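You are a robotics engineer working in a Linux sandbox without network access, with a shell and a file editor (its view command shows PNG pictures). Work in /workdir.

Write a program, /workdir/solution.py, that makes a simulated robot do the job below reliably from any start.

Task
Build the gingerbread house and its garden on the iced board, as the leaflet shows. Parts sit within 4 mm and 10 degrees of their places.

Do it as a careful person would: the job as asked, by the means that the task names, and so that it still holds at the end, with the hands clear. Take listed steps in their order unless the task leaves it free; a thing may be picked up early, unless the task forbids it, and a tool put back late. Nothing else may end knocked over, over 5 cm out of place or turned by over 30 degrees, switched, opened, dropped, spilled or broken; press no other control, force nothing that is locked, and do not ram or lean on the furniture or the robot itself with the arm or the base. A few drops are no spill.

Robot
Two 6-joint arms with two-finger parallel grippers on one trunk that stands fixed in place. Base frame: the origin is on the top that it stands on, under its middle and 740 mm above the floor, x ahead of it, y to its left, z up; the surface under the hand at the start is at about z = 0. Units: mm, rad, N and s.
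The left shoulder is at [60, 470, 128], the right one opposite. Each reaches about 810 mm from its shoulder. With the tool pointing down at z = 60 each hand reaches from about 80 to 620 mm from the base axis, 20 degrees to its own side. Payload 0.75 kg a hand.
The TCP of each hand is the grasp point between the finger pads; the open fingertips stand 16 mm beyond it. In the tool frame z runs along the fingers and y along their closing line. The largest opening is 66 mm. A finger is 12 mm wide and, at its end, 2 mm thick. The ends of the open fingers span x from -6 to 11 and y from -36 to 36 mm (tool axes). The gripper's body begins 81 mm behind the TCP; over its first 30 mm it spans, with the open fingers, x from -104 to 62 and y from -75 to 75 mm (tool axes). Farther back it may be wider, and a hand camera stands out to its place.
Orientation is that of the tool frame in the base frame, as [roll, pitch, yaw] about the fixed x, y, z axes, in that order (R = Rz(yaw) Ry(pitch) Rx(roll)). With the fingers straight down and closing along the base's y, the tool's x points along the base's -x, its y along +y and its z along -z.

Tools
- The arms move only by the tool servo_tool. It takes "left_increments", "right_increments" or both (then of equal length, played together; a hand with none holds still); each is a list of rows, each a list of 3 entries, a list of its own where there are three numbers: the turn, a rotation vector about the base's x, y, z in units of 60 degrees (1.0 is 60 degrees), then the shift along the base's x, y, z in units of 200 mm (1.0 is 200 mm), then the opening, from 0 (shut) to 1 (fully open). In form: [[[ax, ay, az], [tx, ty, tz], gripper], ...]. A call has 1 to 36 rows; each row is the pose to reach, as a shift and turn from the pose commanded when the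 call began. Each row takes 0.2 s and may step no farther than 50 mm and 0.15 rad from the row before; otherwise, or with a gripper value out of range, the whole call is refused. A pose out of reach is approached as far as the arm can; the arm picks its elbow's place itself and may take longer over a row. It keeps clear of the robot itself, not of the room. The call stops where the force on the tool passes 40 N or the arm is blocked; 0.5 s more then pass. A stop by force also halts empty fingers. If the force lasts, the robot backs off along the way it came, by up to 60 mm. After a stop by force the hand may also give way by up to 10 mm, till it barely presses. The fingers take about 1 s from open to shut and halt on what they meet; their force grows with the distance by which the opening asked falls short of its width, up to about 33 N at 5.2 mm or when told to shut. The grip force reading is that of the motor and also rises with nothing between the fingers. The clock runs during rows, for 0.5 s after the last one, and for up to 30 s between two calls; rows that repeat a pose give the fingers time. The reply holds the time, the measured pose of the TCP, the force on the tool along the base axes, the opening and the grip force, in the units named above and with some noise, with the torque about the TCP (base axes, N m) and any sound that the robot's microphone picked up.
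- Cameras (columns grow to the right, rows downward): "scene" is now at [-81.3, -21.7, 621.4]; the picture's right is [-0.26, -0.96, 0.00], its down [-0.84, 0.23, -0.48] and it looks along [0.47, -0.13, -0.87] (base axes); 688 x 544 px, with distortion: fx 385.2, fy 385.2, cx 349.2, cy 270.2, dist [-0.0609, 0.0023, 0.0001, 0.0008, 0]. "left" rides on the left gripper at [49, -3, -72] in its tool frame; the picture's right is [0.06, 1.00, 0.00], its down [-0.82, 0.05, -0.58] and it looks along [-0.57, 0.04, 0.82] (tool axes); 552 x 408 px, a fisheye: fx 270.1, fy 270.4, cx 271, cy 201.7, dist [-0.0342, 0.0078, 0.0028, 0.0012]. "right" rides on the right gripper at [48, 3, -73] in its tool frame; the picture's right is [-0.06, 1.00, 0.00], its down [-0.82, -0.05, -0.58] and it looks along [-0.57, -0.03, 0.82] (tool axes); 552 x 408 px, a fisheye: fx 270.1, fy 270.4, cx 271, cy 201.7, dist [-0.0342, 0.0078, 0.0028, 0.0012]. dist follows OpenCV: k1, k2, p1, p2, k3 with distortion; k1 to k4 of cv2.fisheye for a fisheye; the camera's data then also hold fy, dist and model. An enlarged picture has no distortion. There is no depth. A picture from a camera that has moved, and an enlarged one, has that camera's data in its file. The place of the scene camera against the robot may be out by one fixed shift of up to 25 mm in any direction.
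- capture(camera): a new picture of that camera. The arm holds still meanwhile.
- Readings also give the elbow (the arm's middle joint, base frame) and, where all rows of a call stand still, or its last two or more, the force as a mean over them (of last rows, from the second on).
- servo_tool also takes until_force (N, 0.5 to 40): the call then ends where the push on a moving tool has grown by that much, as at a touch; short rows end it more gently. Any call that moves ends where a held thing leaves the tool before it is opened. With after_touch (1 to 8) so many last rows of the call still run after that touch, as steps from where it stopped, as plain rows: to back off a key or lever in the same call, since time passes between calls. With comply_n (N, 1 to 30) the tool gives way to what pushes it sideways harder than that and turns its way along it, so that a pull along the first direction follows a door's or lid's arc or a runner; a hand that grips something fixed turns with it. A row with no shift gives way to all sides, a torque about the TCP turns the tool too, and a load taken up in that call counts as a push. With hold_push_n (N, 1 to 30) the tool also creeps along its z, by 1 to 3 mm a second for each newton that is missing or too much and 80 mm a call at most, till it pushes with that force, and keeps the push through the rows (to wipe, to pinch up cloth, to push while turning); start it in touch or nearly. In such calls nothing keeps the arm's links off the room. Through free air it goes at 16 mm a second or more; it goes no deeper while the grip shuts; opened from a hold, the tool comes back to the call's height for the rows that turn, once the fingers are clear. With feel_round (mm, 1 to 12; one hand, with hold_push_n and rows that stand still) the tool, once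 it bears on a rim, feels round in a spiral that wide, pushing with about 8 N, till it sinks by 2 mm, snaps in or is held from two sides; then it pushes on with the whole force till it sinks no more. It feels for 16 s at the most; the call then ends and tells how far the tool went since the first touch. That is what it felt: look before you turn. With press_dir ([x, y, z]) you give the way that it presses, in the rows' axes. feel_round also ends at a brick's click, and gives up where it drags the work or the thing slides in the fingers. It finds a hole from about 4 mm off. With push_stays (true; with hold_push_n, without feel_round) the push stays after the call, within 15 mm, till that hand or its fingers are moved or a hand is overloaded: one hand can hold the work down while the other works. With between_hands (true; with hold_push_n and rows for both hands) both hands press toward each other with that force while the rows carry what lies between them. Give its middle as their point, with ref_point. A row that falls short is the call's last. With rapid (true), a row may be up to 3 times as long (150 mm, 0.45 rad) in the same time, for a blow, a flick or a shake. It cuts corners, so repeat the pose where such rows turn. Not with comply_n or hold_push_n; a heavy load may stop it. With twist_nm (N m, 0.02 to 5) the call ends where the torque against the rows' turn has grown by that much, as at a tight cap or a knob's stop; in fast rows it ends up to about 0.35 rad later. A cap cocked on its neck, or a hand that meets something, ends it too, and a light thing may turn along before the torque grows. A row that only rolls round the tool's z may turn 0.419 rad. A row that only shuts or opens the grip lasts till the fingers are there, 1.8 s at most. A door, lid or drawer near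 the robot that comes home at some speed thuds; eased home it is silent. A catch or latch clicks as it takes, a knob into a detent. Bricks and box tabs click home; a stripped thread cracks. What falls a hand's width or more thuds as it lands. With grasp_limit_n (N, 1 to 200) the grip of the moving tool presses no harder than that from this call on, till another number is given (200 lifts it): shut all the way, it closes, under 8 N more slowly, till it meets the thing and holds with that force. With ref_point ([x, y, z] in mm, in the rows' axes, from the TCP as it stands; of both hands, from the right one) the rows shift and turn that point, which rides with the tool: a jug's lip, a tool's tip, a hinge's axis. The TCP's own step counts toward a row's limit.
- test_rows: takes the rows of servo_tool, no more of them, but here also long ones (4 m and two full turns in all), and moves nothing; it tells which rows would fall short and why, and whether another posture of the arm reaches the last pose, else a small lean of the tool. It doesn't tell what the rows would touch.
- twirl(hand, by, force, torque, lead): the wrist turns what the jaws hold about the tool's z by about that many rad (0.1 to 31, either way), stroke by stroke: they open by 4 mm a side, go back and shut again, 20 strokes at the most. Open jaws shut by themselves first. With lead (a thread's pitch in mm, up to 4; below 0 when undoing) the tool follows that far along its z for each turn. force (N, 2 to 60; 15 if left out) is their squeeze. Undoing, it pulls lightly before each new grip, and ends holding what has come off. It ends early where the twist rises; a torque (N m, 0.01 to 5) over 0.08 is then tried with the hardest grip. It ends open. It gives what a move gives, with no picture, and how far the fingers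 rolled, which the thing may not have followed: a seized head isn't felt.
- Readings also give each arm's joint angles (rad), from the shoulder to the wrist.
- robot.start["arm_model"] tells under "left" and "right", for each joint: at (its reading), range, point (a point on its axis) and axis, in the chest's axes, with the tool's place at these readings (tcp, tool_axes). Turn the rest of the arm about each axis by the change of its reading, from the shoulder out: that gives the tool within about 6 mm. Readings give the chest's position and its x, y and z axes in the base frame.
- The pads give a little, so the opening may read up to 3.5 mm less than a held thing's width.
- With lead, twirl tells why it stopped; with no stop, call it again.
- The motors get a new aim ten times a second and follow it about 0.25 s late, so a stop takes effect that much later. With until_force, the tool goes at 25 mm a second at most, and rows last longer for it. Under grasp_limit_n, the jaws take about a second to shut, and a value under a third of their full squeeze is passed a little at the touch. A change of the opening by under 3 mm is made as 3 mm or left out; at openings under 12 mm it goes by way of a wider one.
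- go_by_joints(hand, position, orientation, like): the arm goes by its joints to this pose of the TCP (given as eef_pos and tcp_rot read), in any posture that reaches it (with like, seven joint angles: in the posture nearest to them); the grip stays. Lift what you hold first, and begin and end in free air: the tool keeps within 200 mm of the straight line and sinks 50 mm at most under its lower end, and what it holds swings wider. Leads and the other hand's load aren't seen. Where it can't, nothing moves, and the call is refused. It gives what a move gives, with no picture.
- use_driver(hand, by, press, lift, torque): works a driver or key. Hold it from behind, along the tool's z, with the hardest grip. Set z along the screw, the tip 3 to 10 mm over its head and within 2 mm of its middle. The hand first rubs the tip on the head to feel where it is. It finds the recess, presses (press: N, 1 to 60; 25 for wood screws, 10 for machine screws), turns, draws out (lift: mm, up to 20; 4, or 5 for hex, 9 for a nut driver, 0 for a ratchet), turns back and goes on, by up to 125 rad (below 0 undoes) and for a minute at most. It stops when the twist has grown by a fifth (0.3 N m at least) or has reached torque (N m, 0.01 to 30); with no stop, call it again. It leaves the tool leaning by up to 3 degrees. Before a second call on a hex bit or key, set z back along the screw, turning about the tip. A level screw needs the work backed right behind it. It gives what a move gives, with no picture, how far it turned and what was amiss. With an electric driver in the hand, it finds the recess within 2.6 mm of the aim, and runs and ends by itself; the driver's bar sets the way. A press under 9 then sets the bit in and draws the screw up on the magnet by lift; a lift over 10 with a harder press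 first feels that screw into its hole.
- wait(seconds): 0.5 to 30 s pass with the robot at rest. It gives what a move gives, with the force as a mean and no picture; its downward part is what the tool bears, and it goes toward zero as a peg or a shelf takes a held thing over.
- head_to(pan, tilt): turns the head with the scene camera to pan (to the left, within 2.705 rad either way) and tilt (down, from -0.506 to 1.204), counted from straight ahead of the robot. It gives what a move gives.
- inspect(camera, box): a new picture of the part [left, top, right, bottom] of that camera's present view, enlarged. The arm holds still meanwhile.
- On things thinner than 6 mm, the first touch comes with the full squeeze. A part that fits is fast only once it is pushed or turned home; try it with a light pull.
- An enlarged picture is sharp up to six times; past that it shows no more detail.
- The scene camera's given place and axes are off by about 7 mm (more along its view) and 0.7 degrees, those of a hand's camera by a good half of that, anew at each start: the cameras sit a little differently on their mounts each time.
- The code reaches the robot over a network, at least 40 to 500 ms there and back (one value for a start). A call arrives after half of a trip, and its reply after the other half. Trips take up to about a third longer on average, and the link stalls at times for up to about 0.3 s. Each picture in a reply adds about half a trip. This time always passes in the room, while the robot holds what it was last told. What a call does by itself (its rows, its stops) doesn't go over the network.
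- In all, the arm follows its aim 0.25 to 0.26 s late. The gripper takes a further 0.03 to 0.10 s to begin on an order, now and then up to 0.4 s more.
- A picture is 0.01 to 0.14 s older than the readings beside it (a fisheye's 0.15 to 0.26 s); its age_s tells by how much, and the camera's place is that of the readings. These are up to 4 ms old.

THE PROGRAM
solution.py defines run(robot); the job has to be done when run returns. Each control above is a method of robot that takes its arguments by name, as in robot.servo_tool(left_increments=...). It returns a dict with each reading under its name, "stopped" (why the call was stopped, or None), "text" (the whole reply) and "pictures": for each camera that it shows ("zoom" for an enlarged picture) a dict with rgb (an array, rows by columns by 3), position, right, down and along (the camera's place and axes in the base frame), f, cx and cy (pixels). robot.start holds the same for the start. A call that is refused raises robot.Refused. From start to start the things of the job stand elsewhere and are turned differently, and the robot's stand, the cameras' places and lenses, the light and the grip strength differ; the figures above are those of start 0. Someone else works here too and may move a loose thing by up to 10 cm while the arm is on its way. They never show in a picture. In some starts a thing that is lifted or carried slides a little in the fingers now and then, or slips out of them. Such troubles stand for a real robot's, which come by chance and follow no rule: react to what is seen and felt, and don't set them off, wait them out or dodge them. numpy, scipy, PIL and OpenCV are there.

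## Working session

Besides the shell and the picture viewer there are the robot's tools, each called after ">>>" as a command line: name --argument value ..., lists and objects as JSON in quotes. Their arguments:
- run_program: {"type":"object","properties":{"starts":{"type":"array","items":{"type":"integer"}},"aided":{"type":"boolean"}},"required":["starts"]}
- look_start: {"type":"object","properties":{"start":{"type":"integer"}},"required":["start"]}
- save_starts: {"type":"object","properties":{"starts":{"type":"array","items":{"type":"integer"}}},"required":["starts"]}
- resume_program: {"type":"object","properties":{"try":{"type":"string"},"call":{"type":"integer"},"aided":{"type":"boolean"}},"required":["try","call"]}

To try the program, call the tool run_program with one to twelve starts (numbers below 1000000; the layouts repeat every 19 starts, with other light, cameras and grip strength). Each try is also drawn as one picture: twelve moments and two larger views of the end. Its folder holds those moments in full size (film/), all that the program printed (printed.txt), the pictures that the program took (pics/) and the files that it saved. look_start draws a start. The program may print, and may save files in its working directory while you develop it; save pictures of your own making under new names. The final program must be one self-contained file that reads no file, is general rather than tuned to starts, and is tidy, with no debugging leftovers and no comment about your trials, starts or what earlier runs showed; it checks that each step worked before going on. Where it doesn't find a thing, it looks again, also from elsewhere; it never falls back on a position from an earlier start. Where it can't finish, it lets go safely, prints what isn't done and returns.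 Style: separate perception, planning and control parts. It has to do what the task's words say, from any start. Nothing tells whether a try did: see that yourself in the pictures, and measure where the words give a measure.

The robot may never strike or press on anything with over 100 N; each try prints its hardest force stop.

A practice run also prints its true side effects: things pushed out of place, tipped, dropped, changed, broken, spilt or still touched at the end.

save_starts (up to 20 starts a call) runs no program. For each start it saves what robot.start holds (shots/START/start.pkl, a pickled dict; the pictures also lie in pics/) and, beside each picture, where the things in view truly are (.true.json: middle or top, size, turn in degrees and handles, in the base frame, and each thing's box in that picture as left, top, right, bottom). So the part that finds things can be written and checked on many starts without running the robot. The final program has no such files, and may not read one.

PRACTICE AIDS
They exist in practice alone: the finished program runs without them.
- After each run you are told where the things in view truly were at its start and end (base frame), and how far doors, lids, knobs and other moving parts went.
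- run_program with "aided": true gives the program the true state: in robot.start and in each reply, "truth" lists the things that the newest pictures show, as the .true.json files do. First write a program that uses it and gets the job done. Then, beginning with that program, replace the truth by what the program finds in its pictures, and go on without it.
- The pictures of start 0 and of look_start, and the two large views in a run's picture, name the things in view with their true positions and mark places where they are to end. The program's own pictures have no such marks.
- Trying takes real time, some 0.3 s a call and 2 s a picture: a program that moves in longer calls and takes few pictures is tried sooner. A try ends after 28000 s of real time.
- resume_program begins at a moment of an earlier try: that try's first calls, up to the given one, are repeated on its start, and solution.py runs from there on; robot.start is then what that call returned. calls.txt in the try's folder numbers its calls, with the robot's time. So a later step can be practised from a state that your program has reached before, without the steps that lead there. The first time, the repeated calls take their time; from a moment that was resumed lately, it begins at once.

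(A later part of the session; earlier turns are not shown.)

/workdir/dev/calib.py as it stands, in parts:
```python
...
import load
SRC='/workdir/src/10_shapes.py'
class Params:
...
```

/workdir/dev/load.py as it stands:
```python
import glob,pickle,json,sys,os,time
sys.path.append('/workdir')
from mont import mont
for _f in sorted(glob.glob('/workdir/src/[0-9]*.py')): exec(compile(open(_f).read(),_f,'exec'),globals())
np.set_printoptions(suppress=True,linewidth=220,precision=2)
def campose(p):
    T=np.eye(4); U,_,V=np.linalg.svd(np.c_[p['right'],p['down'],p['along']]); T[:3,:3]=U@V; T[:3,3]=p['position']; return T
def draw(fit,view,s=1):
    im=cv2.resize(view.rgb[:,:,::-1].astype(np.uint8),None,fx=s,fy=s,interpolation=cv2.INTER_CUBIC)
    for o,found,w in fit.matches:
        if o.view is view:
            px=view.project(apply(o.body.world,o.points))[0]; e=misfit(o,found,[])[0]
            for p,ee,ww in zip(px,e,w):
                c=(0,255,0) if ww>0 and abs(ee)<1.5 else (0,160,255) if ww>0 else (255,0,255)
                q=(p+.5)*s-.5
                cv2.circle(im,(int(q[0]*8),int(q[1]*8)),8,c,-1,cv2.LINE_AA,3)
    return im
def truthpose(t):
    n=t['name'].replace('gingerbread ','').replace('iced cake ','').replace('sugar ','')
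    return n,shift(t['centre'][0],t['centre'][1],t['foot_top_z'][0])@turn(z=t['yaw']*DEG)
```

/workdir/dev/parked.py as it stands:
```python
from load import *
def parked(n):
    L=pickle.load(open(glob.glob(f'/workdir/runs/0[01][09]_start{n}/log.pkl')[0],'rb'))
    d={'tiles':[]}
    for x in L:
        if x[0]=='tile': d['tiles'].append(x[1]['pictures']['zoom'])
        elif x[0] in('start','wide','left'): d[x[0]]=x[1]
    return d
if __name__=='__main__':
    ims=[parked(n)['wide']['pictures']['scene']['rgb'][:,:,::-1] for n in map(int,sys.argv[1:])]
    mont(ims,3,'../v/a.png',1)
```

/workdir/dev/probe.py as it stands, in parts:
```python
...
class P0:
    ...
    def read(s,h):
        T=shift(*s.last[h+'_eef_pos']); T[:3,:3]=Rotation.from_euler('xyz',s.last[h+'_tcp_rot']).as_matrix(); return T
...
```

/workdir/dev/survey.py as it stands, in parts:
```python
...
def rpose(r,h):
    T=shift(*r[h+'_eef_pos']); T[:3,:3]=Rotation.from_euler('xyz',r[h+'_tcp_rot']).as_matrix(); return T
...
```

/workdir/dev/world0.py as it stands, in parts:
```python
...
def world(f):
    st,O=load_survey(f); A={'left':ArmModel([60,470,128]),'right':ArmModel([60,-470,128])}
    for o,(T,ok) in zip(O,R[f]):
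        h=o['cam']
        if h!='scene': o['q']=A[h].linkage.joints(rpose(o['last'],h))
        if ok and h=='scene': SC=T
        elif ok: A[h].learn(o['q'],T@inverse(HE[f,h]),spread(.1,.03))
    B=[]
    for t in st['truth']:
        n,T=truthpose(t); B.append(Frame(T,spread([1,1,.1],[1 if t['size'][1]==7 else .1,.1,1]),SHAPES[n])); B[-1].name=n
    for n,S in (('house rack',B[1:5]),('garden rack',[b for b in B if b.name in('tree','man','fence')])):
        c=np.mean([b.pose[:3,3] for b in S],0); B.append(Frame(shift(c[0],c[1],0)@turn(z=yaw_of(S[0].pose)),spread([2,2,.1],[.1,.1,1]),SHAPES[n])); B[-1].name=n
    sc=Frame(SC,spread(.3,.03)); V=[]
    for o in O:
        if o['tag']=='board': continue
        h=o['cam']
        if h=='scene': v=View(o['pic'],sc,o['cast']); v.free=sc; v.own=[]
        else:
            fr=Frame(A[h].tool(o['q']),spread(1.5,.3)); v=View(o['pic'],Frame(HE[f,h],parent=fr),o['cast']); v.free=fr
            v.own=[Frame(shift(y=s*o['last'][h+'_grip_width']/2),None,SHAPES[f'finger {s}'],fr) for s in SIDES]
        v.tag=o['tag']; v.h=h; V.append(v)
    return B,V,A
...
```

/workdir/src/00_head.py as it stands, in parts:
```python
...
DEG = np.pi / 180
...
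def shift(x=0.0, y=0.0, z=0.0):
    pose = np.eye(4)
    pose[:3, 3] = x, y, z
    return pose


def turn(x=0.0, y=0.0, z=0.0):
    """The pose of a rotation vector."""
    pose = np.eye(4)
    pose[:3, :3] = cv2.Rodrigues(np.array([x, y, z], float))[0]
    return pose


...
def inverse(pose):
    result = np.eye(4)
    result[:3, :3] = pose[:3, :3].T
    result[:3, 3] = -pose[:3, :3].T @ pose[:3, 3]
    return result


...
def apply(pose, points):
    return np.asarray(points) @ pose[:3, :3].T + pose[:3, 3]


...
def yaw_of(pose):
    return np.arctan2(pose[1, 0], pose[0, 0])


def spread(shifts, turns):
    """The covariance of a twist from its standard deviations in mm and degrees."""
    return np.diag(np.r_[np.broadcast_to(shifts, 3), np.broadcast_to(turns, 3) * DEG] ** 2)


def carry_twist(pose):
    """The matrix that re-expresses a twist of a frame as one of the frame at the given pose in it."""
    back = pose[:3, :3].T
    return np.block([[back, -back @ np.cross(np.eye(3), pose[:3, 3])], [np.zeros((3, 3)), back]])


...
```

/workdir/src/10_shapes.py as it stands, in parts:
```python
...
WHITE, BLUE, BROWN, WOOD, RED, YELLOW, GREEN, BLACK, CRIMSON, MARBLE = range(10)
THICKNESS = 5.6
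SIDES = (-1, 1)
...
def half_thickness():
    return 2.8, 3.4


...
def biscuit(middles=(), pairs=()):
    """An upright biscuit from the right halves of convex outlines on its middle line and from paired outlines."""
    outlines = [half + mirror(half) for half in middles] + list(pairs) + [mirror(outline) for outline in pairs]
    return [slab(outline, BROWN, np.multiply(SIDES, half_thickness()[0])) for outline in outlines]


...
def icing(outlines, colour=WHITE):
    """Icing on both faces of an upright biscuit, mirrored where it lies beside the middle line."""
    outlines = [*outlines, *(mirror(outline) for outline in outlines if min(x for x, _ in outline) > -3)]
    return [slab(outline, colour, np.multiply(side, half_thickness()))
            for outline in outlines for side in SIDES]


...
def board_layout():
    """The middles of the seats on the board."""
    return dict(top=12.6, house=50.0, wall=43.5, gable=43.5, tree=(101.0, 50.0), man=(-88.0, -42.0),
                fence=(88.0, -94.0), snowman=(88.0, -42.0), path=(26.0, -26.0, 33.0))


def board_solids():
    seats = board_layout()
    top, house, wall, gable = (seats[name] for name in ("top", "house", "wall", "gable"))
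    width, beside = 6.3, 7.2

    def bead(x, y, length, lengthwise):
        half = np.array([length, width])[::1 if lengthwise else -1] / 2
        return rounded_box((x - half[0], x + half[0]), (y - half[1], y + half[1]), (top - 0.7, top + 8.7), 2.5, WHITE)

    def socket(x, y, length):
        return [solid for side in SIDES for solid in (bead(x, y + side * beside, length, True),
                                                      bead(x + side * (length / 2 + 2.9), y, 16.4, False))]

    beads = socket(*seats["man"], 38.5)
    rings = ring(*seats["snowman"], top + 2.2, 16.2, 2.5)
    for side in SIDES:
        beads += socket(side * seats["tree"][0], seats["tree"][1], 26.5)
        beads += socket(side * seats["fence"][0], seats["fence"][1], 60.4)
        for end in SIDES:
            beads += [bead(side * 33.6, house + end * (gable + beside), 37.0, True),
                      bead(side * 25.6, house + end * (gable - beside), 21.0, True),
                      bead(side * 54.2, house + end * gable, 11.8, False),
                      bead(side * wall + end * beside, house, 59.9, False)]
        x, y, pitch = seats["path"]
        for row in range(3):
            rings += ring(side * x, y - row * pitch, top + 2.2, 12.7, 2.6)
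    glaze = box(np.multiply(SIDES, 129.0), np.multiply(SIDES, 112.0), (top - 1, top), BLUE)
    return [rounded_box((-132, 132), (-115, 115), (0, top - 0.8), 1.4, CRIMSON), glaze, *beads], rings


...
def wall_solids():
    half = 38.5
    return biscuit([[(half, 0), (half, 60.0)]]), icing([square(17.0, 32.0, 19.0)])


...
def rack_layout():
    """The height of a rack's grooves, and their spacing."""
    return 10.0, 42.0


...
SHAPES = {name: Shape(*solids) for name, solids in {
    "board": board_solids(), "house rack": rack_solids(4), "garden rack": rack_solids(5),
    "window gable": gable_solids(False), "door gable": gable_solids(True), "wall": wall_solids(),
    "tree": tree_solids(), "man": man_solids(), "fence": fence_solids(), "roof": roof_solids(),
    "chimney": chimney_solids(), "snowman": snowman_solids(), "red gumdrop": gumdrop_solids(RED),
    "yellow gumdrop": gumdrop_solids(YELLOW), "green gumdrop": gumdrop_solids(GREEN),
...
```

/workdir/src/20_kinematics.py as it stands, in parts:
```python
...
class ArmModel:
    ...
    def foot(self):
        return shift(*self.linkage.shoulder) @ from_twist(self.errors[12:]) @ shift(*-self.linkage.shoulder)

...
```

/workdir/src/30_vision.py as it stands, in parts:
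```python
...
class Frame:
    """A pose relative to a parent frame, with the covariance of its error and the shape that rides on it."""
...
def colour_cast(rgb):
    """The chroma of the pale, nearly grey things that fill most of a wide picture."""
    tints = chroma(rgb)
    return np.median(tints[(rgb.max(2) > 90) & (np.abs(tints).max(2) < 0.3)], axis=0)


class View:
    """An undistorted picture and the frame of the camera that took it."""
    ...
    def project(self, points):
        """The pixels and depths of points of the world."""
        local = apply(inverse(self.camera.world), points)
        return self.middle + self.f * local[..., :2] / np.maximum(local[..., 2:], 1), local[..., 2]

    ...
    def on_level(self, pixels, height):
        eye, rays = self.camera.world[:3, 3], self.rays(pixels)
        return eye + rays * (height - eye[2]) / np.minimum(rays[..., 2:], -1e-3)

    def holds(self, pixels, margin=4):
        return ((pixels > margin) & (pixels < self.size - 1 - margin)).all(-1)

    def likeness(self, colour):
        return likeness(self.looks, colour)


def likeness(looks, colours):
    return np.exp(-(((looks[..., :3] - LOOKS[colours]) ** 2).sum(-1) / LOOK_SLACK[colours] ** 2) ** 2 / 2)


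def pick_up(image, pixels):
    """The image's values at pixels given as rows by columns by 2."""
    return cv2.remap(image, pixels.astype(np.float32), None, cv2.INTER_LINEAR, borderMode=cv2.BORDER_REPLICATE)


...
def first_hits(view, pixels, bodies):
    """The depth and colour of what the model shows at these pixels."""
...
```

View /workdir/v/a.png

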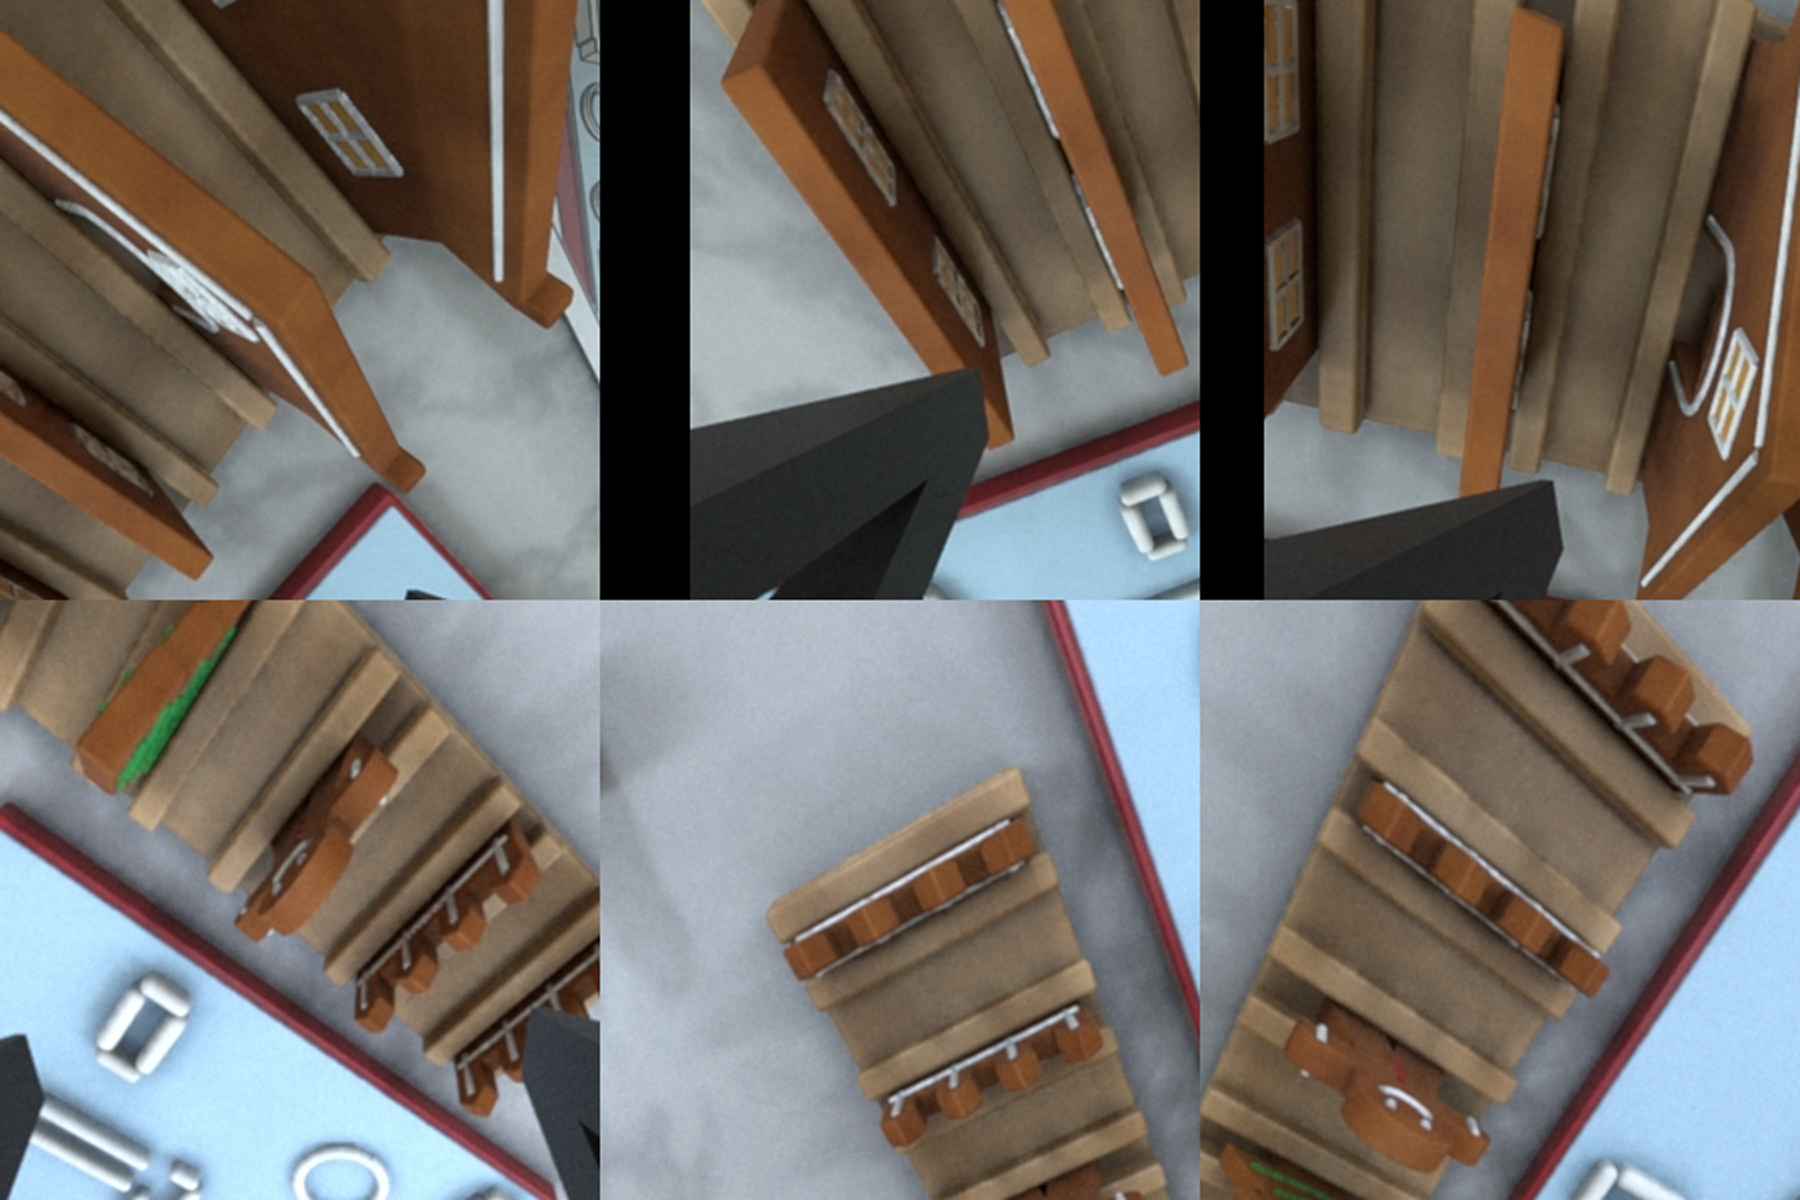

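```bash
cd /workdir; python3 - <<'E'
p='src/10_shapes.py'; s=open(p).read()
s=s.replace("top=12.6","top=13.3").replace("(0, top - 0.8), 1.4","(0.7, top - 0.8), 1.4").replace("return 2.8, 3.4","return 3.4, 4.2")
open(p,'w').write(s)
E
cd dev; python3 survey.py | tail -2; python3 cal_parts.py flip save 2>&1 | cut -c1-260 | grep -v '^\[\| \[' | sed -n 7,60p | sed 's/\[[0-9.]*|[0-9.]*\]//g' | head -42
```

```text
007_start14 66 67
007_start4 63 67
(50429, np.float64(0.22510221699714186), np.float64(0.9763429772551508))
    return 3.37, 4.20
    apex, foot, shoulder, eave, notch = (0, 103.39), (49.89, 0), (49.82, 34.04), (67.83, 43.47), (64.50, 49.11)
    half, spring = 13.11, 37.90
    half = 38.29
    return biscuit([[(half, 0), (half, 59.15)]]), icing([square(17.01, 29.89, 19.60)])
    trunk, low, middle, high = 12.03, 14.06, 33.96, 54.01
                ((0, 45.87), (7.91, 48.76)), ((0, 57.84), (8.94, 60.78))]
    return biscuit(tiers), icing([stroke(a, b, 1.28) for a, b in garlands], GREEN)
    waist, chest, arm, reach, head = (11.04, 27.09), 47.33, 40.60, 19.02, 56.58
    half, rail, shoulder, top, pitch, width = 28.88, 18.74, 31.22, 36.53, 16.01, 4.87
    thick = 5.45
    knob = turned([(8.88, thick), (8.99, 15.59), (8.48, 17.47), (5.00, 20.00)], RED)
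        line = stroke(*[(side * x, x + row * pitch) for x in xs], 1.68)
        lattice.append((np.array([(x, y, thick + z) for x, y in line for z in (0, 0.77)]), WHITE))
    half, deep, notch, top = 15.61, 10.93, 11.68, 34.62
    cap = rounded_box(np.multiply(SIDES, 16.85), np.multiply(SIDES, 11.95), (top, 40.10), 2, WHITE)
    neck, brim = 21.14, 36.17
            turned([(10.17, neck), (10.45, 24.05)], RED), turned([(9.11, neck), (10.47, brim)], WHITE),
    return 9.35, 42.05
    xs = np.multiply(SIDES, 54.65 if grooves == 4 else 33.73)
    base = box(xs, (ys[0] - 13.64, ys[-1] + 13.34), (0, floor), WOOD)
```

```bash
cd /workdir/dev; python3 cal_parts.py flip 2>&1 | tail -44 | grep -v '^\[\[\|^ \[' | awk 'NR<=18' | cut -c1-100; sed -n '/^def gable_solids/,/^def finger_solids/p' ../src/10_shapes.py
```

```text
    base = box(xs, (ys[0] - 13.64[13.6|0.04], ys[-1] + 13.41[13.3|0.23]), (0, floor), WOOD)
    return [base] + [box(xs, (y + side * 4.93[4.9|0.03], y + side * 12.13[12.1|0.04]), (floor, 19.15
board (5053, 5634) [ 0. -0.  0.] [0. 0. 0.]
window gable (1996, 2090) [-0.22  0.15  0.02] [0.23 0.05 0.28]
door gable (2290, 2677) [-0.56  0.38 -0.03] [0.26 0.03 0.27]
wall (522, 713) [-0.41 -0.29 -0.03] [-0.03 -0.05  0.17]
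wall (844, 1219) [ 0.05  0.63 -0.04] [0.36 0.01 0.38]
roof (2812, 2947) [ 0.94  0.2  -0.01] [-0.04 -0.05  0.15]
roof (2543, 2702) [ 0.6  -0.09 -0.02] [ 0.02  0.01 -0.25]
chimney (609, 685) [ 0.08 -0.77 -0.  ] [ 0.02 -0.07  0.46]
tree (1683, 2157) [-0.17  0.46  0.03] [0.09 0.04 0.09]
tree (2398, 2898) [-0.19  0.49  0.08] [ 0.19 -0.03  0.2 ]
man (814, 943) [-0.22  0.56  0.01] [ 0.07 -0.    0.03]
snowman (538, 639) [-0.1  -0.1  -0.01] [ 0.02  0.03 -0.06]
fence (825, 1257) [-0.17  0.32 -0.03] [-0.31  0.05  0.03]
fence (957, 1286) [-0.19  0.42  0.04] [-0.22  0.02  0.09]
red gumdrop (90, 110) [-0.27 -0.6  -0.01] [ 0.   -0.    0.03]
red gumdrop (389, 419) [-0.49  0.23  0.05] [ 0.   -0.    0.07]
def gable_solids(door):
    apex, foot, shoulder, eave, notch = (0, 103.4), (49.9, 0), (49.8, 34.0), (67.8, 43.5), (64.5, 49.1)
    hook = [eave, (73.8, 50.6), (69.3, 53.9), notch]
    lines = [stroke((0, 96.3), (57.6, 47.9), 1.5)]
    if not door:
        return (biscuit([[foot, shoulder], [shoulder, eave, notch, apex]], [hook]),
                icing(lines + [square(20.1, 31.9, 19.7)]))
    half, spring = 13.1, 37.9
    arch = [(np.cos(a), np.sin(a)) for a in np.arange(4) * np.pi / 6]
    inner = [(half * c, spring + half * s) for c, s in arch]
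    piping = [((half + 3.4) * c, spring + (half + 2.7) * s) for c, s in arch]
    slope = [(x, apex[1] + (notch[1] - apex[1]) * x / notch[0]) for x, _ in inner]
    pairs = [hook, [(half, 0), foot, shoulder, inner[0]], [inner[0], shoulder, eave, notch, slope[0]]]
    pairs += [inner[k:k + 2] + slope[k:k + 2] for k in range(3)]
    lines += [stroke(a, b, 1.8) for a, b in zip([(piping[0][0], 10.6)] + piping, piping)]
    return biscuit(pairs=pairs), icing(lines + [square(0, 72.0, 17.6)])


def wall_solids():
    half = 38.3
    return biscuit([[(half, 0), (half, 59.1)]]), icing([square(17.0, 29.9, 19.6)])


def tree_solids():
    trunk, low, middle, high = 12.0, 14.1, 34.0, 54.0
    tiers = [[(trunk, 0), (trunk, low)], [(24.6, low), (10.8, middle)], [(19.7, middle), (8.8, high)],
             [(13.6, high), (0, 79.3)]]
    garlands = [((0, 17.8), (18.0, 20.8)), ((0, 25.9), (10.9, 28.8)), ((0, 37.9), (13.9, 40.8)),
                ((0, 45.9), (7.9, 48.8)), ((0, 57.8), (8.9, 60.8))]
    return biscuit(tiers), icing([stroke(a, b, 1.3) for a, b in garlands], GREEN)


def man_solids():
    waist, chest, arm, reach, head = (11.0, 27.1), 47.3, 40.6, 19.0, 56.6
    quarter = [(np.cos(a), np.sin(a)) for a in np.arange(-3, 4) * np.pi / 6]
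    middles = [[(0, 17.0), waist, (waist[0], chest)], [(reach + 5.5 * c, arm + 5.2 * s) for c, s in quarter],
               [(11.5 * c, head + 11.6 * s) for c, s in quarter]]
    leg = [(3.1, 0), (17.9, 0), waist, (0, 17.8)]
    return biscuit(middles, [leg]), icing([stroke((19.1, arm - 3.9), (19.0, arm + 4.0), 1.9)])


def fence_solids():
    half, rail, shoulder, top, pitch, width = 28.9, 18.7, 31.2, 36.5, 16.0, 4.9
    xs = (pitch / 2, pitch * 3 / 2)
    pickets = [[(x - width, rail), (x + width, rail), (x + width, shoulder), (x, top), (x - width, shoulder)]
               for x in xs]
    lines = [stroke((x, 11.6), (x, 31.4), 1.9) for x in xs] + [stroke((0, 15.6), (27.0, 15.6), 1.6)]
    return biscuit([[(half, 0), (half, rail)]], pickets), icing(lines)


def roof_solids():
    thick = 5.4
    knob = turned([(8.9, thick), (9.0, 15.6), (8.5, 17.5), (5.0, 20.0)], RED)
    lattice, pitch, across, along = [], 22.0, 31.0, 55.1
    for side, row in itertools.product(SIDES, range(-3, 4)):
        xs = max(-across, -along - row * pitch), min(across, along - row * pitch)
        line = stroke(*[(side * x, x + row * pitch) for x in xs], 1.7)
        lattice.append((np.array([(x, y, thick + z) for x, y in line for z in (0, 0.8)]), WHITE))
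    return [box(np.multiply(SIDES, 40.9), np.multiply(SIDES, 58.9), (0, thick), BROWN), knob], lattice


def chimney_solids():
    half, deep, notch, top = 15.6, 10.9, 11.7, 34.6
    leg = [(half, 0), (half, top), (0, top), (0, notch)]
    cap = rounded_box(np.multiply(SIDES, 16.8), np.multiply(SIDES, 11.9), (top, 40.1), 2, WHITE)
    return [slab(leg, BROWN, (-deep, deep)), slab(mirror(leg), BROWN, (-deep, deep)), cap], []


def snowman_solids():
    neck, brim = 21.1, 36.2
    return [turned([(10.0, 0), (12.5, 3.3), (12.5, 15.5), (9.0, neck)], WHITE),
            turned([(10.2, neck), (10.4, 24.1)], RED), turned([(9.1, neck), (10.5, brim)], WHITE),
            turned([(10.4, brim), (10.4, 38.6)], BLACK), turned([(6.2, brim), (6.5, 47.4)], BLACK)], []


def gumdrop_solids(colour):
    return [turned([(8.9, 0), (8.6, 9.4), (7.8, 12.0), (6.4, 15.0), (3.0, 16.7)], colour)], []


def rack_layout():
    """The height of a rack's grooves, and their spacing."""
    return 9.3, 42.1


def rack_solids(grooves):
    floor, pitch = rack_layout()
    xs = np.multiply(SIDES, 54.7 if grooves == 4 else 33.7)
    ys = (np.arange(grooves) - (grooves - 1) / 2) * pitch
    base = box(xs, (ys[0] - 13.6, ys[-1] + 13.3), (0, floor), WOOD)
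    return [base] + [box(xs, (y + side * 4.9, y + side * 12.1), (floor, 19.1), WOOD) for y in ys for side in SIDES], []


def finger_solids(side):
```

View /workdir/v/a.png

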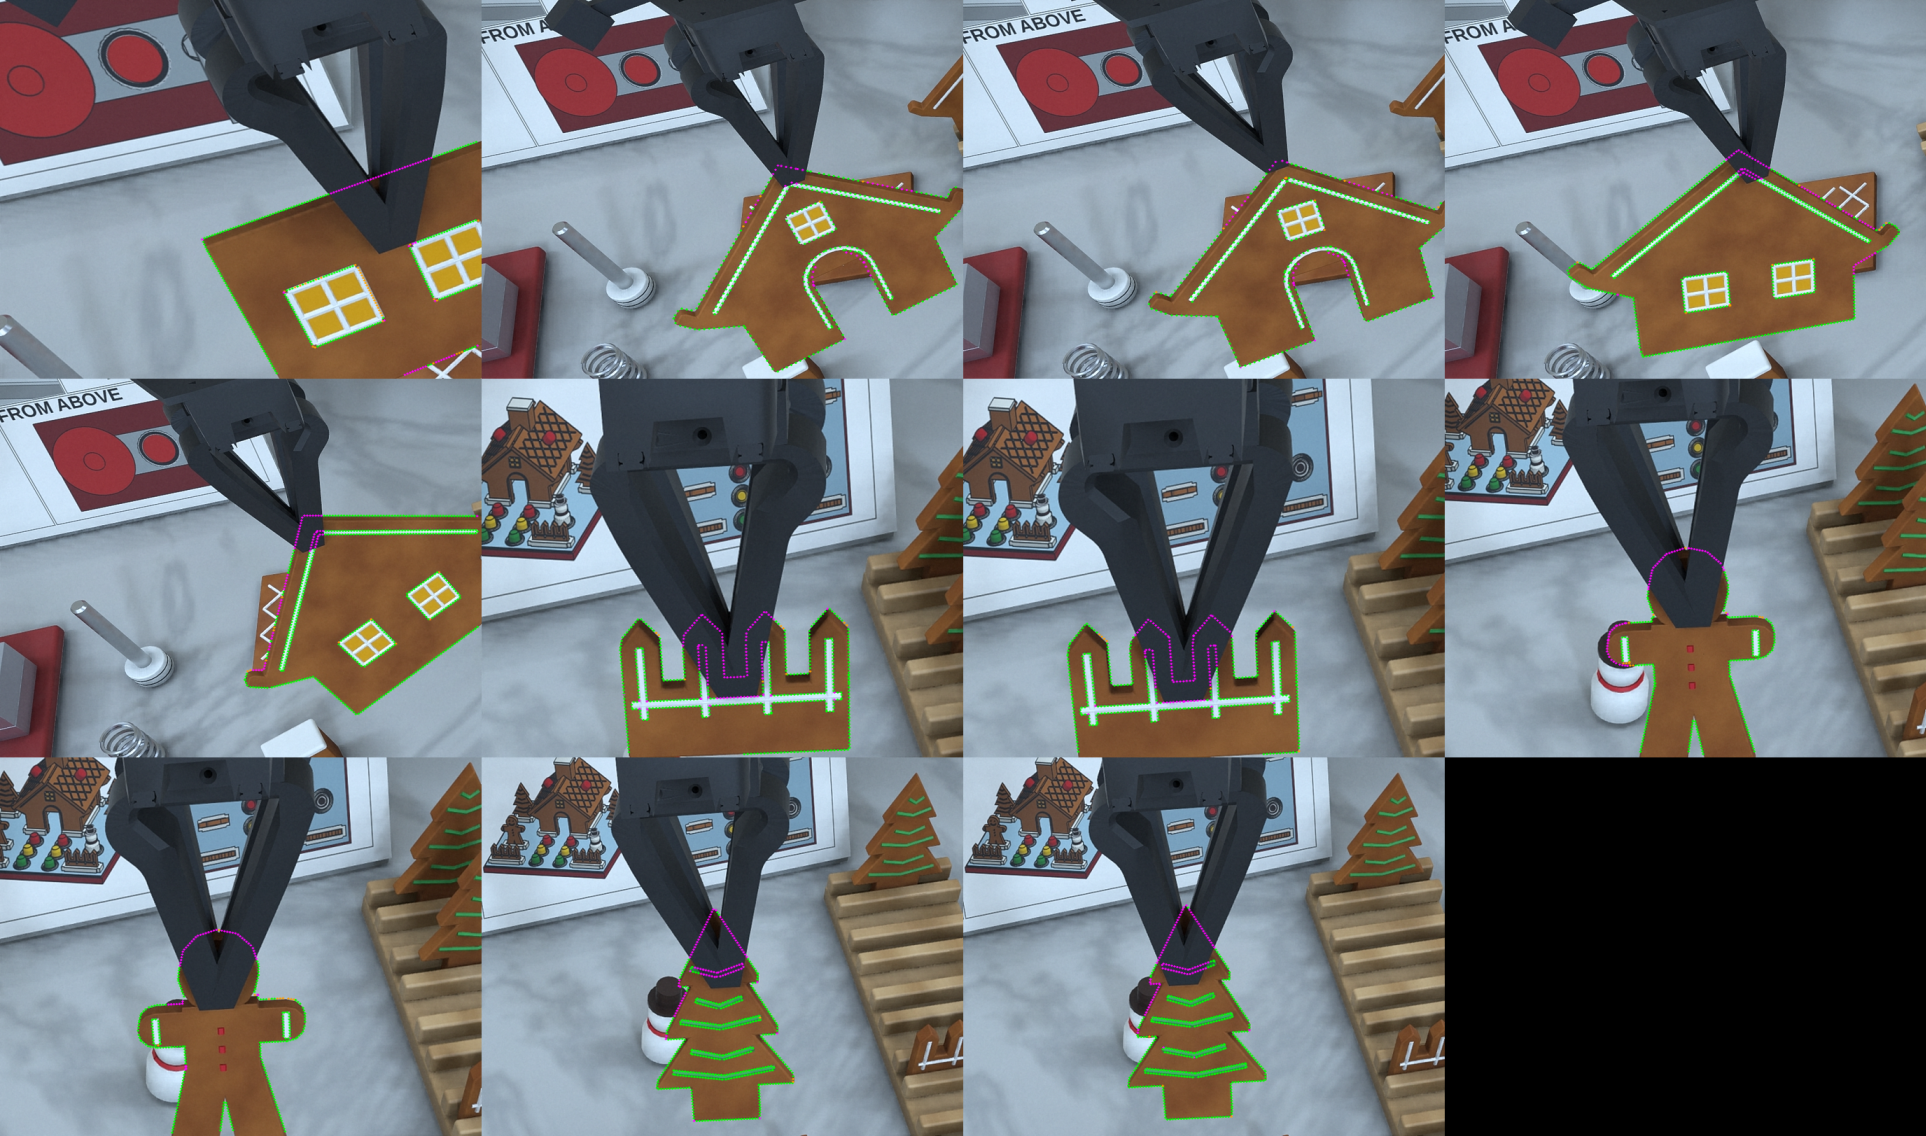

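```bash
cd /workdir/dev; sed -i "s/n,T=truthpose(t); B.append(Frame(T,/n,T=truthpose(t); T[2,3]-=.6*(t['size'][1]==7); B.append(Frame(T,/" world0.py; python3 cal_parts.py flip save 2>&1 | grep 'np.float' | tail -1; cd ..; python3 - <<'E'
import re
p='src/10_shapes.py'; s=open(p).read()
print(re.findall(r'def half_thickness.*?\n\n|apex, foot.*?\n.*?\n|def rack_layout.*?\n\n|def wall_solids.*?\n\n|thick = .*?\n',s,re.S))
E
cd dev; cat > t3.py <<'E'
from survey import *
for f in ('006_start2','007_start14'):
    L=pickle.load(open(f'../runs/{f}/log.pkl','rb')); seen=set()
    for x in L:
        if 'left_eef_pos' in x[2]: last=x[2]
        if x[0]=='inspect' and x[1]['camera']=='left':
            k=tuple(x[1]['box'])
            if k in seen: continue
            seen.add(k); p=x[2]['pictures']['zoom']; T=inverse(rpose(last,'left'))@campose(p)
            print(k,p['rgb'].shape,p['f'],p['cx'],p['cy'],T[:3,3],T[:3,2]*100,T[:3,0]*100)
print({k:(v if k!='rgb' else 0) for k,v in p.items()}); s=L[0][2]['pictures']; print({k:(v if k!='rgb' else 0) for k,v in s['left'].items()}); print({k:(v if k!='rgb' else 0) for k,v in s['scene'].items()})
E
python3 t3.py; cat cal_finger.py
```

```text
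(50481, np.float64(0.2231472911933633), np.float64(0.9753174461678651))
['def half_thickness():\n    return 3.4, 4.2\n\n', 'apex, foot, shoulder, eave, notch = (0, 103.8), (49.9, 0), (49.9, 34.4), (67.7, 43.8), (64.5, 49.4)\n    hook = [eave, (73.8, 51.0), (69.3, 54.3), notch]\n', 'def wall_solids():\n    half = 38.3\n    return biscuit([[(half, 0), (half, 59.6)]]), icing([square(17.0, 30.3, 19.6)])\n\n', 'thick = 5.4\n', 'def rack_layout():\n    """The height of a rack\'s grooves, and their spacing."""\n    return 9.2, 42.0\n\n']
(130, 40, 420, 330) (552, 552, 3) 386.5 265.9 316.0 [ 47.63  -2.39 -72.36] [-57.33   3.58  81.85] [ 6.12 99.81 -0.08]
(130, 20, 420, 230) (552, 552, 3) 367.1 265.8 428.3 [ 47.22  -3.35 -72.26] [-57.49   3.44  81.75] [ 5.98 99.82  0.01]
{'position': array([402.2,  24.1, 180.1]), 'right': array([ 0.79, -0.58,  0.2 ]), 'down': array([-0.59, -0.62,  0.52]), 'along': array([-0.18, -0.52, -0.83]), 'f': 367.1, 'cx': 265.8, 'cy': 428.3, 'age_s': 0.227, 'rgb': 0}
{'position': array([347.8, 466.7, 277.4]), 'right': array([-0.06,  1.  ,  0.  ]), 'down': array([0.82, 0.05, 0.57]), 'along': array([ 0.57,  0.04, -0.82]), 'f': 270.1, 'cx': 271.0, 'cy': 201.7, 'fy': 270.4, 'dist': array([-0.03,  0.01,  0.  ,  0.  ]), 'model': 'fisheye', 'age_s': 0.196, 'rgb': 0}
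{'position': array([-77.2,   1.1, 622.4]), 'right': array([ 0.01, -1.  ,  0.  ]), 'down': array([-0.87, -0.01, -0.5 ]), 'along': array([ 0.5 ,  0.01, -0.87]), 'f': 333.7, 'cx': 349.2, 'cy': 270.2, 'fy': 333.7, 'dist': array([-0.06,  0.  ,  0.  ,  0.  ,  0.  ]), 'model': 'radial', 'age_s': 0.04, 'rgb': 0}
from calib import *
from survey import *
fits=[]
HE={('007_start14','left'):[.79,2.33,-1.27,-.24,-1.09,.84],('007_start14','right'):[2.5,.78,.15,.43,.74,-1.35],('007_start4','left'):[2.8,2.44,.23,-.06,-.18,-.37],('007_start4','right'):[.46,-1.62,2.13,.5,-.06,.22]}
for f in ('007_start14','007_start4'):
    st,O=load_survey(f)
    for h in ('left','right'):
        S=[o for o in O if o['cam']==h][::3]
        he=from_twist(np.mean([to_twist(inverse(rpose(o['last'],h))@campose(o['pic'])) for o in S],0))
        cam=Frame(he@from_twist(HE[f,h]*np.array([1,1,1,DEG,DEG,DEG])),carry_twist(he)@spread(.3,[.1,.1,1.])@carry_twist(he).T); sub=[]
        for o in S:
            w=o['last'][h+'_grip_width']
            # each view gets its own world, far from the others
            root=Frame(np.eye(4)); F=[Frame(shift(y=s*w/2),None,SHAPES[f'finger {s}']) for s in SIDES]
            sub.append((View(o['pic'],cam,o['cast']),F))
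        class MFit(Fit):
            def outlines(s): return [o for v,t in s.sights for o in outlines(v,t,t) if len(o.edges)]
        fits.append(MFit([cam],sub,[]))
    del st,O
P=Params(['finger_solids'],['finger -1','finger 1']); P.rebuild()
for it,(reach,sc) in enumerate([(30,20),(30,20),(20,10),(20,10),(12,6),(8,4),(6,3),(5,2),(4,1.5),(4,1.5)]):
    for f in fits: f.refine((reach,))
    print(P.step(fits,sigma=5,scale=sc),flush=True)
print(P.text(True))
if 'save' in sys.argv: P.save()
for f in fits: f.refine((3,)); d=f.departure(); print(f.free[0].pose[:3,3],f.free[0].pose[:3,:3]@d[:3],f.free[0].pose[:3,:3]@d[3:]/DEG)
mont([draw(f,v,1.5)[400:] for f in fits for v,_ in f.sights[2:12:4]],3,'../v/a.png',.75)
pickle.dump(dict(zip([(f,h) for f in ('007_start14','007_start4') for h in ('left','right')],[f.free[0].pose for f in fits])),open('handeye.pkl','wb'))
```

```bash
cd /workdir; python3 - <<'E'
p='src/10_shapes.py'; s=open(p).read()
s=s.replace("def half_thickness():\n    return 3.4, 4.2\n\n\n","").replace("np.multiply(SIDES, half_thickness()[0])","np.multiply(SIDES, THICKNESS / 2)").replace("np.multiply(side, half_thickness())","side * (THICKNESS / 2 + np.array([0, 0.8]))").replace("THICKNESS = 5.6","THICKNESS = 6.8")
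open(p,'w').write(s)
E
cat > src/35_search.py <<'E'


# ======================================================================================================================
# Perception: searching pictures for things
# ======================================================================================================================

WORK_AREA = np.array([[-60.0, -720.0], [760.0, 720.0]])
RACK_LOADS = {"house rack": ("wall", "wall", "door gable", "window gable"),
              "garden rack": ("fence", "fence", "man", "tree", "tree")}
BISCUITS = {name for names in RACK_LOADS.values() for name in names}


class Thing(Frame):
    def __init__(self, name, pose, doubt=None, parent=None):
        super().__init__(pose, doubt, SHAPES[name], parent)
        self.name = name

    @property
    def centre(self):
        return apply(self.world, self.shape.centre)

    @property
    def points(self):
        return apply(self.world, self.shape.points)

    def doubt_place(self, shifts, turns):
        """Set the doubt from standard deviations along and about the world's axes, at the thing's centre."""
        carry = carry_twist(shift(*-self.centre) @ self.world)
        self.doubt = carry @ spread(shifts, turns) @ carry.T


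def is_round(name):
    return name == "snowman" or name.endswith("gumdrop")


def with_load(thing):
    """The thing, and for a rack the biscuits that come in its grooves."""
    names = RACK_LOADS.get(thing.name, ())
    floor, pitch = rack_layout()
    return [thing] + [Thing(name, shift(0, (index - (len(names) - 1) / 2) * pitch, floor), None, thing)
                      for index, name in enumerate(names)]


def grounded(name, attitude):
    """The pose of a thing in this attitude on the top, with its centre over the origin."""
    shape = SHAPES[name]
    return shift(*-apply(attitude, shape.centre)[:2], -apply(attitude, shape.points)[:, 2].min()) @ attitude


def fallen_attitudes(name):
    """The ways in which a part comes to rest other than standing."""
    if name in BISCUITS or name == "snowman":
        return [turn(x=np.pi / 2)]
    if name == "roof":
        return [turn(y=np.pi - 0.38), turn(x=np.pi - 0.26)]
    return [turn(x=np.pi / 2), turn(x=np.pi)] + [turn(y=np.pi / 2)] * (name == "chimney")


def resting_poses(name, step, fallen=False):
    """The different poses of a thing over the origin, with its yaw in steps."""
    poses = []
    for attitude in fallen_attitudes(name) if fallen else [np.eye(4)]:
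        on_end = abs(attitude[2, 2]) > 0.999
        span = step if on_end and is_round(name) else np.pi if on_end and name not in ("board", *RACK_LOADS) else 2 * np.pi
        poses += [turn(z=yaw) @ grounded(name, attitude) for yaw in np.arange(0, span - step / 2, step)]
    return poses


def pixel_grid(xs, ys):
    return np.stack(np.meshgrid(xs, ys), -1).astype(float)


def widen(mask, pixels):
    disc = cv2.getStructuringElement(cv2.MORPH_ELLIPSE, (2 * pixels + 1,) * 2)
    return cv2.dilate(mask.astype(np.uint8), disc) > 0


def known_colours(view, bodies):
    """The colour that the known things give to each pixel, worked out on every other one."""
    grid = pixel_grid(*(np.arange(0.5, size, 2) for size in view.size))
    colours = first_hits(view, grid.reshape(-1, 2), bodies)[1].reshape(grid.shape[:2])
    return colours.repeat(2, 0).repeat(2, 1)[:view.size[1], :view.size[0]]


class Novelty:
    """What a view shows beyond the known things: per colour, evidence from -1 (not that colour) to 1."""

    def __init__(self, view, bodies):
        self.view, known = view, known_colours(view, bodies)
        pale = view.likeness(WHITE)
        backdrop = cv2.medianBlur(view.rgb.max(2).astype(np.uint8), 151).astype(np.float32)
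        bright = np.clip((view.looks[..., 3] - np.log(backdrop + 6)) / 0.25, 0, 1)
        shares = np.array([view.likeness(colour) for colour in range(MARBLE)])
        shares[BROWN] = np.maximum(shares[BROWN], 0.7 * shares[WOOD])
        shares[WHITE] = pale * (1 + bright) / 2
        explained = np.zeros(known.shape, bool)
        for colour in np.unique(known[known != MARBLE]):
            explained |= widen(known == colour, 2) & (shares[colour] > 0.25)
        self.evidence = ((2 * shares - 1) * ~explained).astype(np.float32)

    def seeds(self, shape):
        """Places in the work area where the shape's colours gather at about its size."""
        colours = sorted(set(shape.colours[:shape.bulk]) - {WHITE})
        blobs = np.maximum(self.evidence[colours].max(0), 0)
        middle = self.view.on_level(self.view.size / 2, 0)
        size = 0.45 * shape.radius * self.view.f / self.view.project(middle)[1]
        peaks = cv2.GaussianBlur(blobs, (0, 0), 0.7 * size) - 0.7 * cv2.GaussianBlur(blobs, (0, 0), 2 * size)
        rows, columns = np.nonzero((peaks == cv2.dilate(peaks, np.ones((2 * int(size) + 3,) * 2))) & (peaks > 0.02))
        places = self.view.on_level(np.c_[columns, rows][np.argsort(-peaks[rows, columns])], shape.centre[2])[:, :2]
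        return places[((places > WORK_AREA[0]) & (places < WORK_AREA[1])).all(1)]

    def match(self, name, place, poses):
        """The pose near a place, among the shifted given ones, whose picture matches best, and its score up to 1."""
        view, group = self.view, with_load(Thing(name, shift(*place) @ poses[0]))
        thing, half, reach = group[0], 20, 9
        centre = np.r_[place, max(body.points[:, 2].max() for body in group) / 2]
        middle, depth = view.project(centre)
        size = max(np.linalg.norm(body.points - centre, axis=1).max() for body in group)
        cell = max(1.15 * size * view.f / depth / half, 0.7)
        grid = middle + cell * pixel_grid(*[np.arange(-half - reach, half + reach + 1)] * 2)
        evidence = {colour: pick_up(self.evidence[colour], grid) * view.holds(grid, 0)
                    for body in group for colour in body.shape.colours}
        own = np.max([np.maximum(values, 0) for values in evidence.values()], axis=0).astype(np.float32)
        best = -1, None
        for pose in poses:
            thing.pose = shift(*place) @ pose
            colours = first_hits(view, grid[reach:-reach, reach:-reach].reshape(-1, 2), group)[1].reshape(2 * half + 1, -1)
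            inside = colours != MARBLE
            layers = [(values, colours == colour) for colour, values in evidence.items()]
            scores = sum(cv2.matchTemplate(values.astype(np.float32), mask.astype(np.float32), cv2.TM_CCORR)
                         for values, mask in layers + [(-0.7 * own, widen(inside, 3) & ~inside)]) / max(inside.sum(), 1)
            if scores.max() > best[0]:
                offset = cell * (np.array(np.unravel_index(scores.argmax(), scores.shape)[::-1]) - reach)
                best = scores.max(), shift(*view.on_level(middle + offset, centre[2]) - centre) @ thing.pose
        return best

    def candidates(self, name, fallen):
        """Likely poses of a thing, the best first."""
        shape, poses = SHAPES[name], resting_poses(name, 20 * DEG, fallen)
        matches = sorted((self.match(name, place, poses) for place in self.seeds(shape)[:40 if len(poses) < 12 else 8]),
                         key=lambda match: -match[0])
        kept = []
        for score, pose in matches:
            if score > 0.08 and all(np.linalg.norm(pose[:3, 3] - other[:3, 3]) > shape.radius for other in kept):
                kept.append(pose)
        return kept
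E
cat > dev/fake.py <<'E'
"""A stand-in scene camera that serves enlarged pictures from the saved tiles."""
from parked import *
def distort(w,xy):
    return cv2.projectPoints(np.c_[xy,np.ones(len(xy))],np.zeros(3),np.zeros(3),np.array([[w['f'],0,w['cx']],[0,w['fy'],w['cy']],[0,0,1]]),np.array(w['dist'],float))[0][:,0]
class FakeRobot:
    def __init__(s,n):
        s.d=parked(n); s.w=s.d['wide']['pictures']['scene']; s.start=s.d['start']; s.n=0
    def head_to(s,**k): pass
    def capture(s,camera): return s.d['wide']
    def inspect(s,camera,box):
        s.n+=1
        w=s.w; K=np.array([[w['f'],0,w['cx']],[0,w['fy'],w['cy']],[0,0,1]]); l,t,r,b=box
        c=cv2.undistortPoints(np.array([[[l,t],[r,t],[l,b],[r,b]]],float),K,np.array(w['dist'],float))[:,0]
        lo,hi=c.min(0),c.max(0); f=min(688/(hi-lo)[0],544/(hi-lo)[1]); W,H=np.maximum(((hi-lo)*f).astype(int),8)
        xy=lo+pixel_grid(np.arange(W),np.arange(H))/f
        out=pick_up(w['rgb'],distort(w,xy.reshape(-1,2)).reshape(H,W,2))
        if f>1.3*w['f']:
          for t in s.d['tiles']:
            px=np.array([t['cx'],t['cy']])+t['f']*xy
            ok=(px[...,0]>0)&(px[...,0]<t['rgb'].shape[1]-1)&(px[...,1]>0)&(px[...,1]<t['rgb'].shape[0]-1)
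            if ok.any(): out[ok]=pick_up(t['rgb'],px)[ok]
        return {'pictures':{'zoom':dict(w,rgb=out,f=f,cx=-lo[0]*f,cy=-lo[1]*f)}}
E
cat > dev/t4.py <<'E'
from fake import *
for n in map(int,sys.argv[1:]):
    r=FakeRobot(n); cast=colour_cast(r.w['rgb']); cam=Frame(campose(r.w))
    v=View(r.inspect('scene',[0,0,688,544])['pictures']['zoom'],cam,cast)
    tr=[truthpose(t) for t in r.start['truth']]; known=[]
    for name in ('board','house rack','garden rack','roof','chimney','snowman','red gumdrop','green gumdrop','yellow gumdrop'):
        t0=time.time(); N=Novelty(v,known); t1=time.time(); S=N.seeds(SHAPES[name]); poses=resting_poses(name,20*DEG)
        M=sorted((N.match(name,p,poses) for p in S[:40 if len(poses)<12 else 8]),key=lambda m:-m[0])
        print(n,name,len(S),'%.1f %.1f'%(t1-t0,time.time()-t1),[(round(float(s),2),*p[:2,3].astype(int).tolist(),int(yaw_of(p)/DEG)) for s,p in M[:4]],[(*T[:2,3].astype(int).tolist(),int(yaw_of(T)/DEG)) for k,T in tr if k==name])
        for s,p in M[:1+(name=='roof')]: known+=with_load(Thing(name,p))
E
cd dev; python3 t4.py 0 7 13
```

```text
0 board 3 0.1 0.3 [(0.4, 328, -129, 80), (-0.53, 703, 443, -59), (-0.62, 433, 646, 100)] [(342, -131, 87)]
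0 house rack 6 0.1 0.4 [(0.15, 413, 107, -100), (-0.06, 318, -636, -140), (-0.1, 353, -249, 40), (-0.55, 204, 244, 119)] []
0 garden rack 5 0.1 0.4 [(0.14, 381, -313, -100), (-0.06, 352, -645, -140), (-0.15, 306, 95, -80), (-0.47, 221, 260, 100)] []
0 roof 13 0.1 0.3 [(0.09, 413, -720, 0), (0.04, 248, 92, 80), (-0.08, 184, 253, 100), (-0.09, 477, 141, 119)] [(263, 96, -104), (193, 260, -89)]
0 chimney 26 0.1 0.3 [(0.33, 257, -613, 119), (0.27, 297, -616, 119), (0.1, 148, 291, 59), (0.08, 613, -671, 140)] [(97, 31, 159)]
0 snowman 61 0.1 0.1 [(0.42, 11, 341, 0), (0.4, 15, -342, 0), (0.21, 133, -238, 0), (0.1, 417, 533, 0)] [(138, -251, -139)]
0 red gumdrop 26 0.1 0.0 [(0.72, 185, 253, 0), (0.59, 211, 568, 0), (0.59, 253, 354, 0), (0.58, 252, 353, 0)] [(212, -531, -11), (179, -83, -99)]
0 green gumdrop 3 0.1 0.0 [(0.55, 55, -309, 0), (0.33, 396, -381, 0), (-0.3, 637, 39, 0)] []
0 yellow gumdrop 8 0.1 0.0 [(0.54, 420, -611, 0), (0.43, 460, -573, 0), (0.2, 445, -560, 0), (-0.01, 247, -281, 0)] []
7 board 3 0.1 0.3 [(0.52, 364, 17, -100), (-0.52, 470, 452, -20), (-0.56, 230, 570, 180)] [(369, 20, -93)]
7 house rack 9 0.1 0.5 [(0.25, 347, 275, -80), (-0.24, 336, -210, -59), (-0.26, 321, -479, -100), (-0.4, 423, -571, 119)] []
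7 garden rack 8 0.1 0.6 [(0.23, 360, -208, -100), (-0.07, 330, -489, -120), (-0.28, 402, -572, 0), (-0.35, 104, 130, 20)] []
7 roof 11 0.1 0.2 [(0.05, 425, -571, 100), (-0.0, 122, 94, 0), (-0.07, 292, -463, 80), (-0.1, 69, 245, 140)] [(130, 97, -4), (76, 247, -31)]
7 chimney 27 0.1 0.3 [(0.59, 256, 456, 20), (0.18, 245, -656, 119), (0.11, 257, -489, 140), (0.11, 619, -739, 119)] [(266, 457, 19)]
7 snowman 51 0.1 0.1 [(0.38, 14, -355, 0), (0.33, 7, 353, 0), (0.12, 109, -43, 0), (0.1, 83, -353, 0)] [(114, -42, -115)]
7 red gumdrop 15 0.1 0.0 [(0.74, 70, 248, 0), (0.55, 258, 522, 0), (0.47, 275, 705, 0), (0.42, 342, 591, 0)] [(217, -131, 85), (331, -337, -45)]
7 green gumdrop 3 0.1 0.0 [(0.4, 215, 3, 0), (0.29, 286, -373, 0), (-0.58, 657, 225, 0)] []
7 yellow gumdrop 4 0.1 0.0 [(0.46, 470, -437, 0), (0.42, 440, -481, 0), (-0.41, 555, -303, 0), (-0.49, 550, -234, 0)] []
13 board 2 0.1 0.2 [(0.41, 377, 63, 180), (-0.57, 695, 657, 119)] [(372, 70, -91)]
13 house rack 10 0.1 0.5 [(0.14, 354, 285, -100), (-0.2, 347, -78, 20), (-0.28, 302, -425, -100), (-0.42, 361, -492, 20)] []
13 garden rack 10 0.1 0.6 [(0.13, 398, -133, 100), (-0.14, 326, -439, 59), (-0.34, 388, -523, 0), (-0.45, 254, 388, 40)] []
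13 roof 15 0.1 0.3 [(-0.04, 394, -532, 0), (-0.04, 80, 144, 140), (-0.14, 220, 434, 40), (-0.15, 278, -404, 80)] [(88, 149, -49), (241, 457, -136)]
13 chimney 32 0.2 0.4 [(0.6, 464, 403, 119), (0.18, 537, -137, 0), (0.17, 234, -596, 119), (0.14, 266, 421, 140)] [(496, 427, -62)]
13 snowman 57 0.1 0.1 [(0.39, 7, -346, 0), (0.37, 8, 338, 0), (0.16, 210, 571, 0), (0.13, 353, -624, 0)] [(592, -213, -75)]
13 red gumdrop 16 0.1 0.0 [(0.63, 249, 542, 0), (0.59, 225, 435, 0), (0.58, 264, 712, 0), (0.47, 406, 603, 0)] [(167, 49, 136), (214, -31, 139)]
13 green gumdrop 4 0.1 0.0 [(0.43, 165, -86, 0), (0.41, 346, -229, 0), (-0.33, 624, 246, 0), (-0.51, 486, -596, 0)] []
13 yellow gumdrop 4 0.1 0.0 [(0.53, 452, -382, 0), (0.48, 424, -422, 0), (-0.01, 341, -286, 0), (-0.16, 448, -190, 0)] []
```

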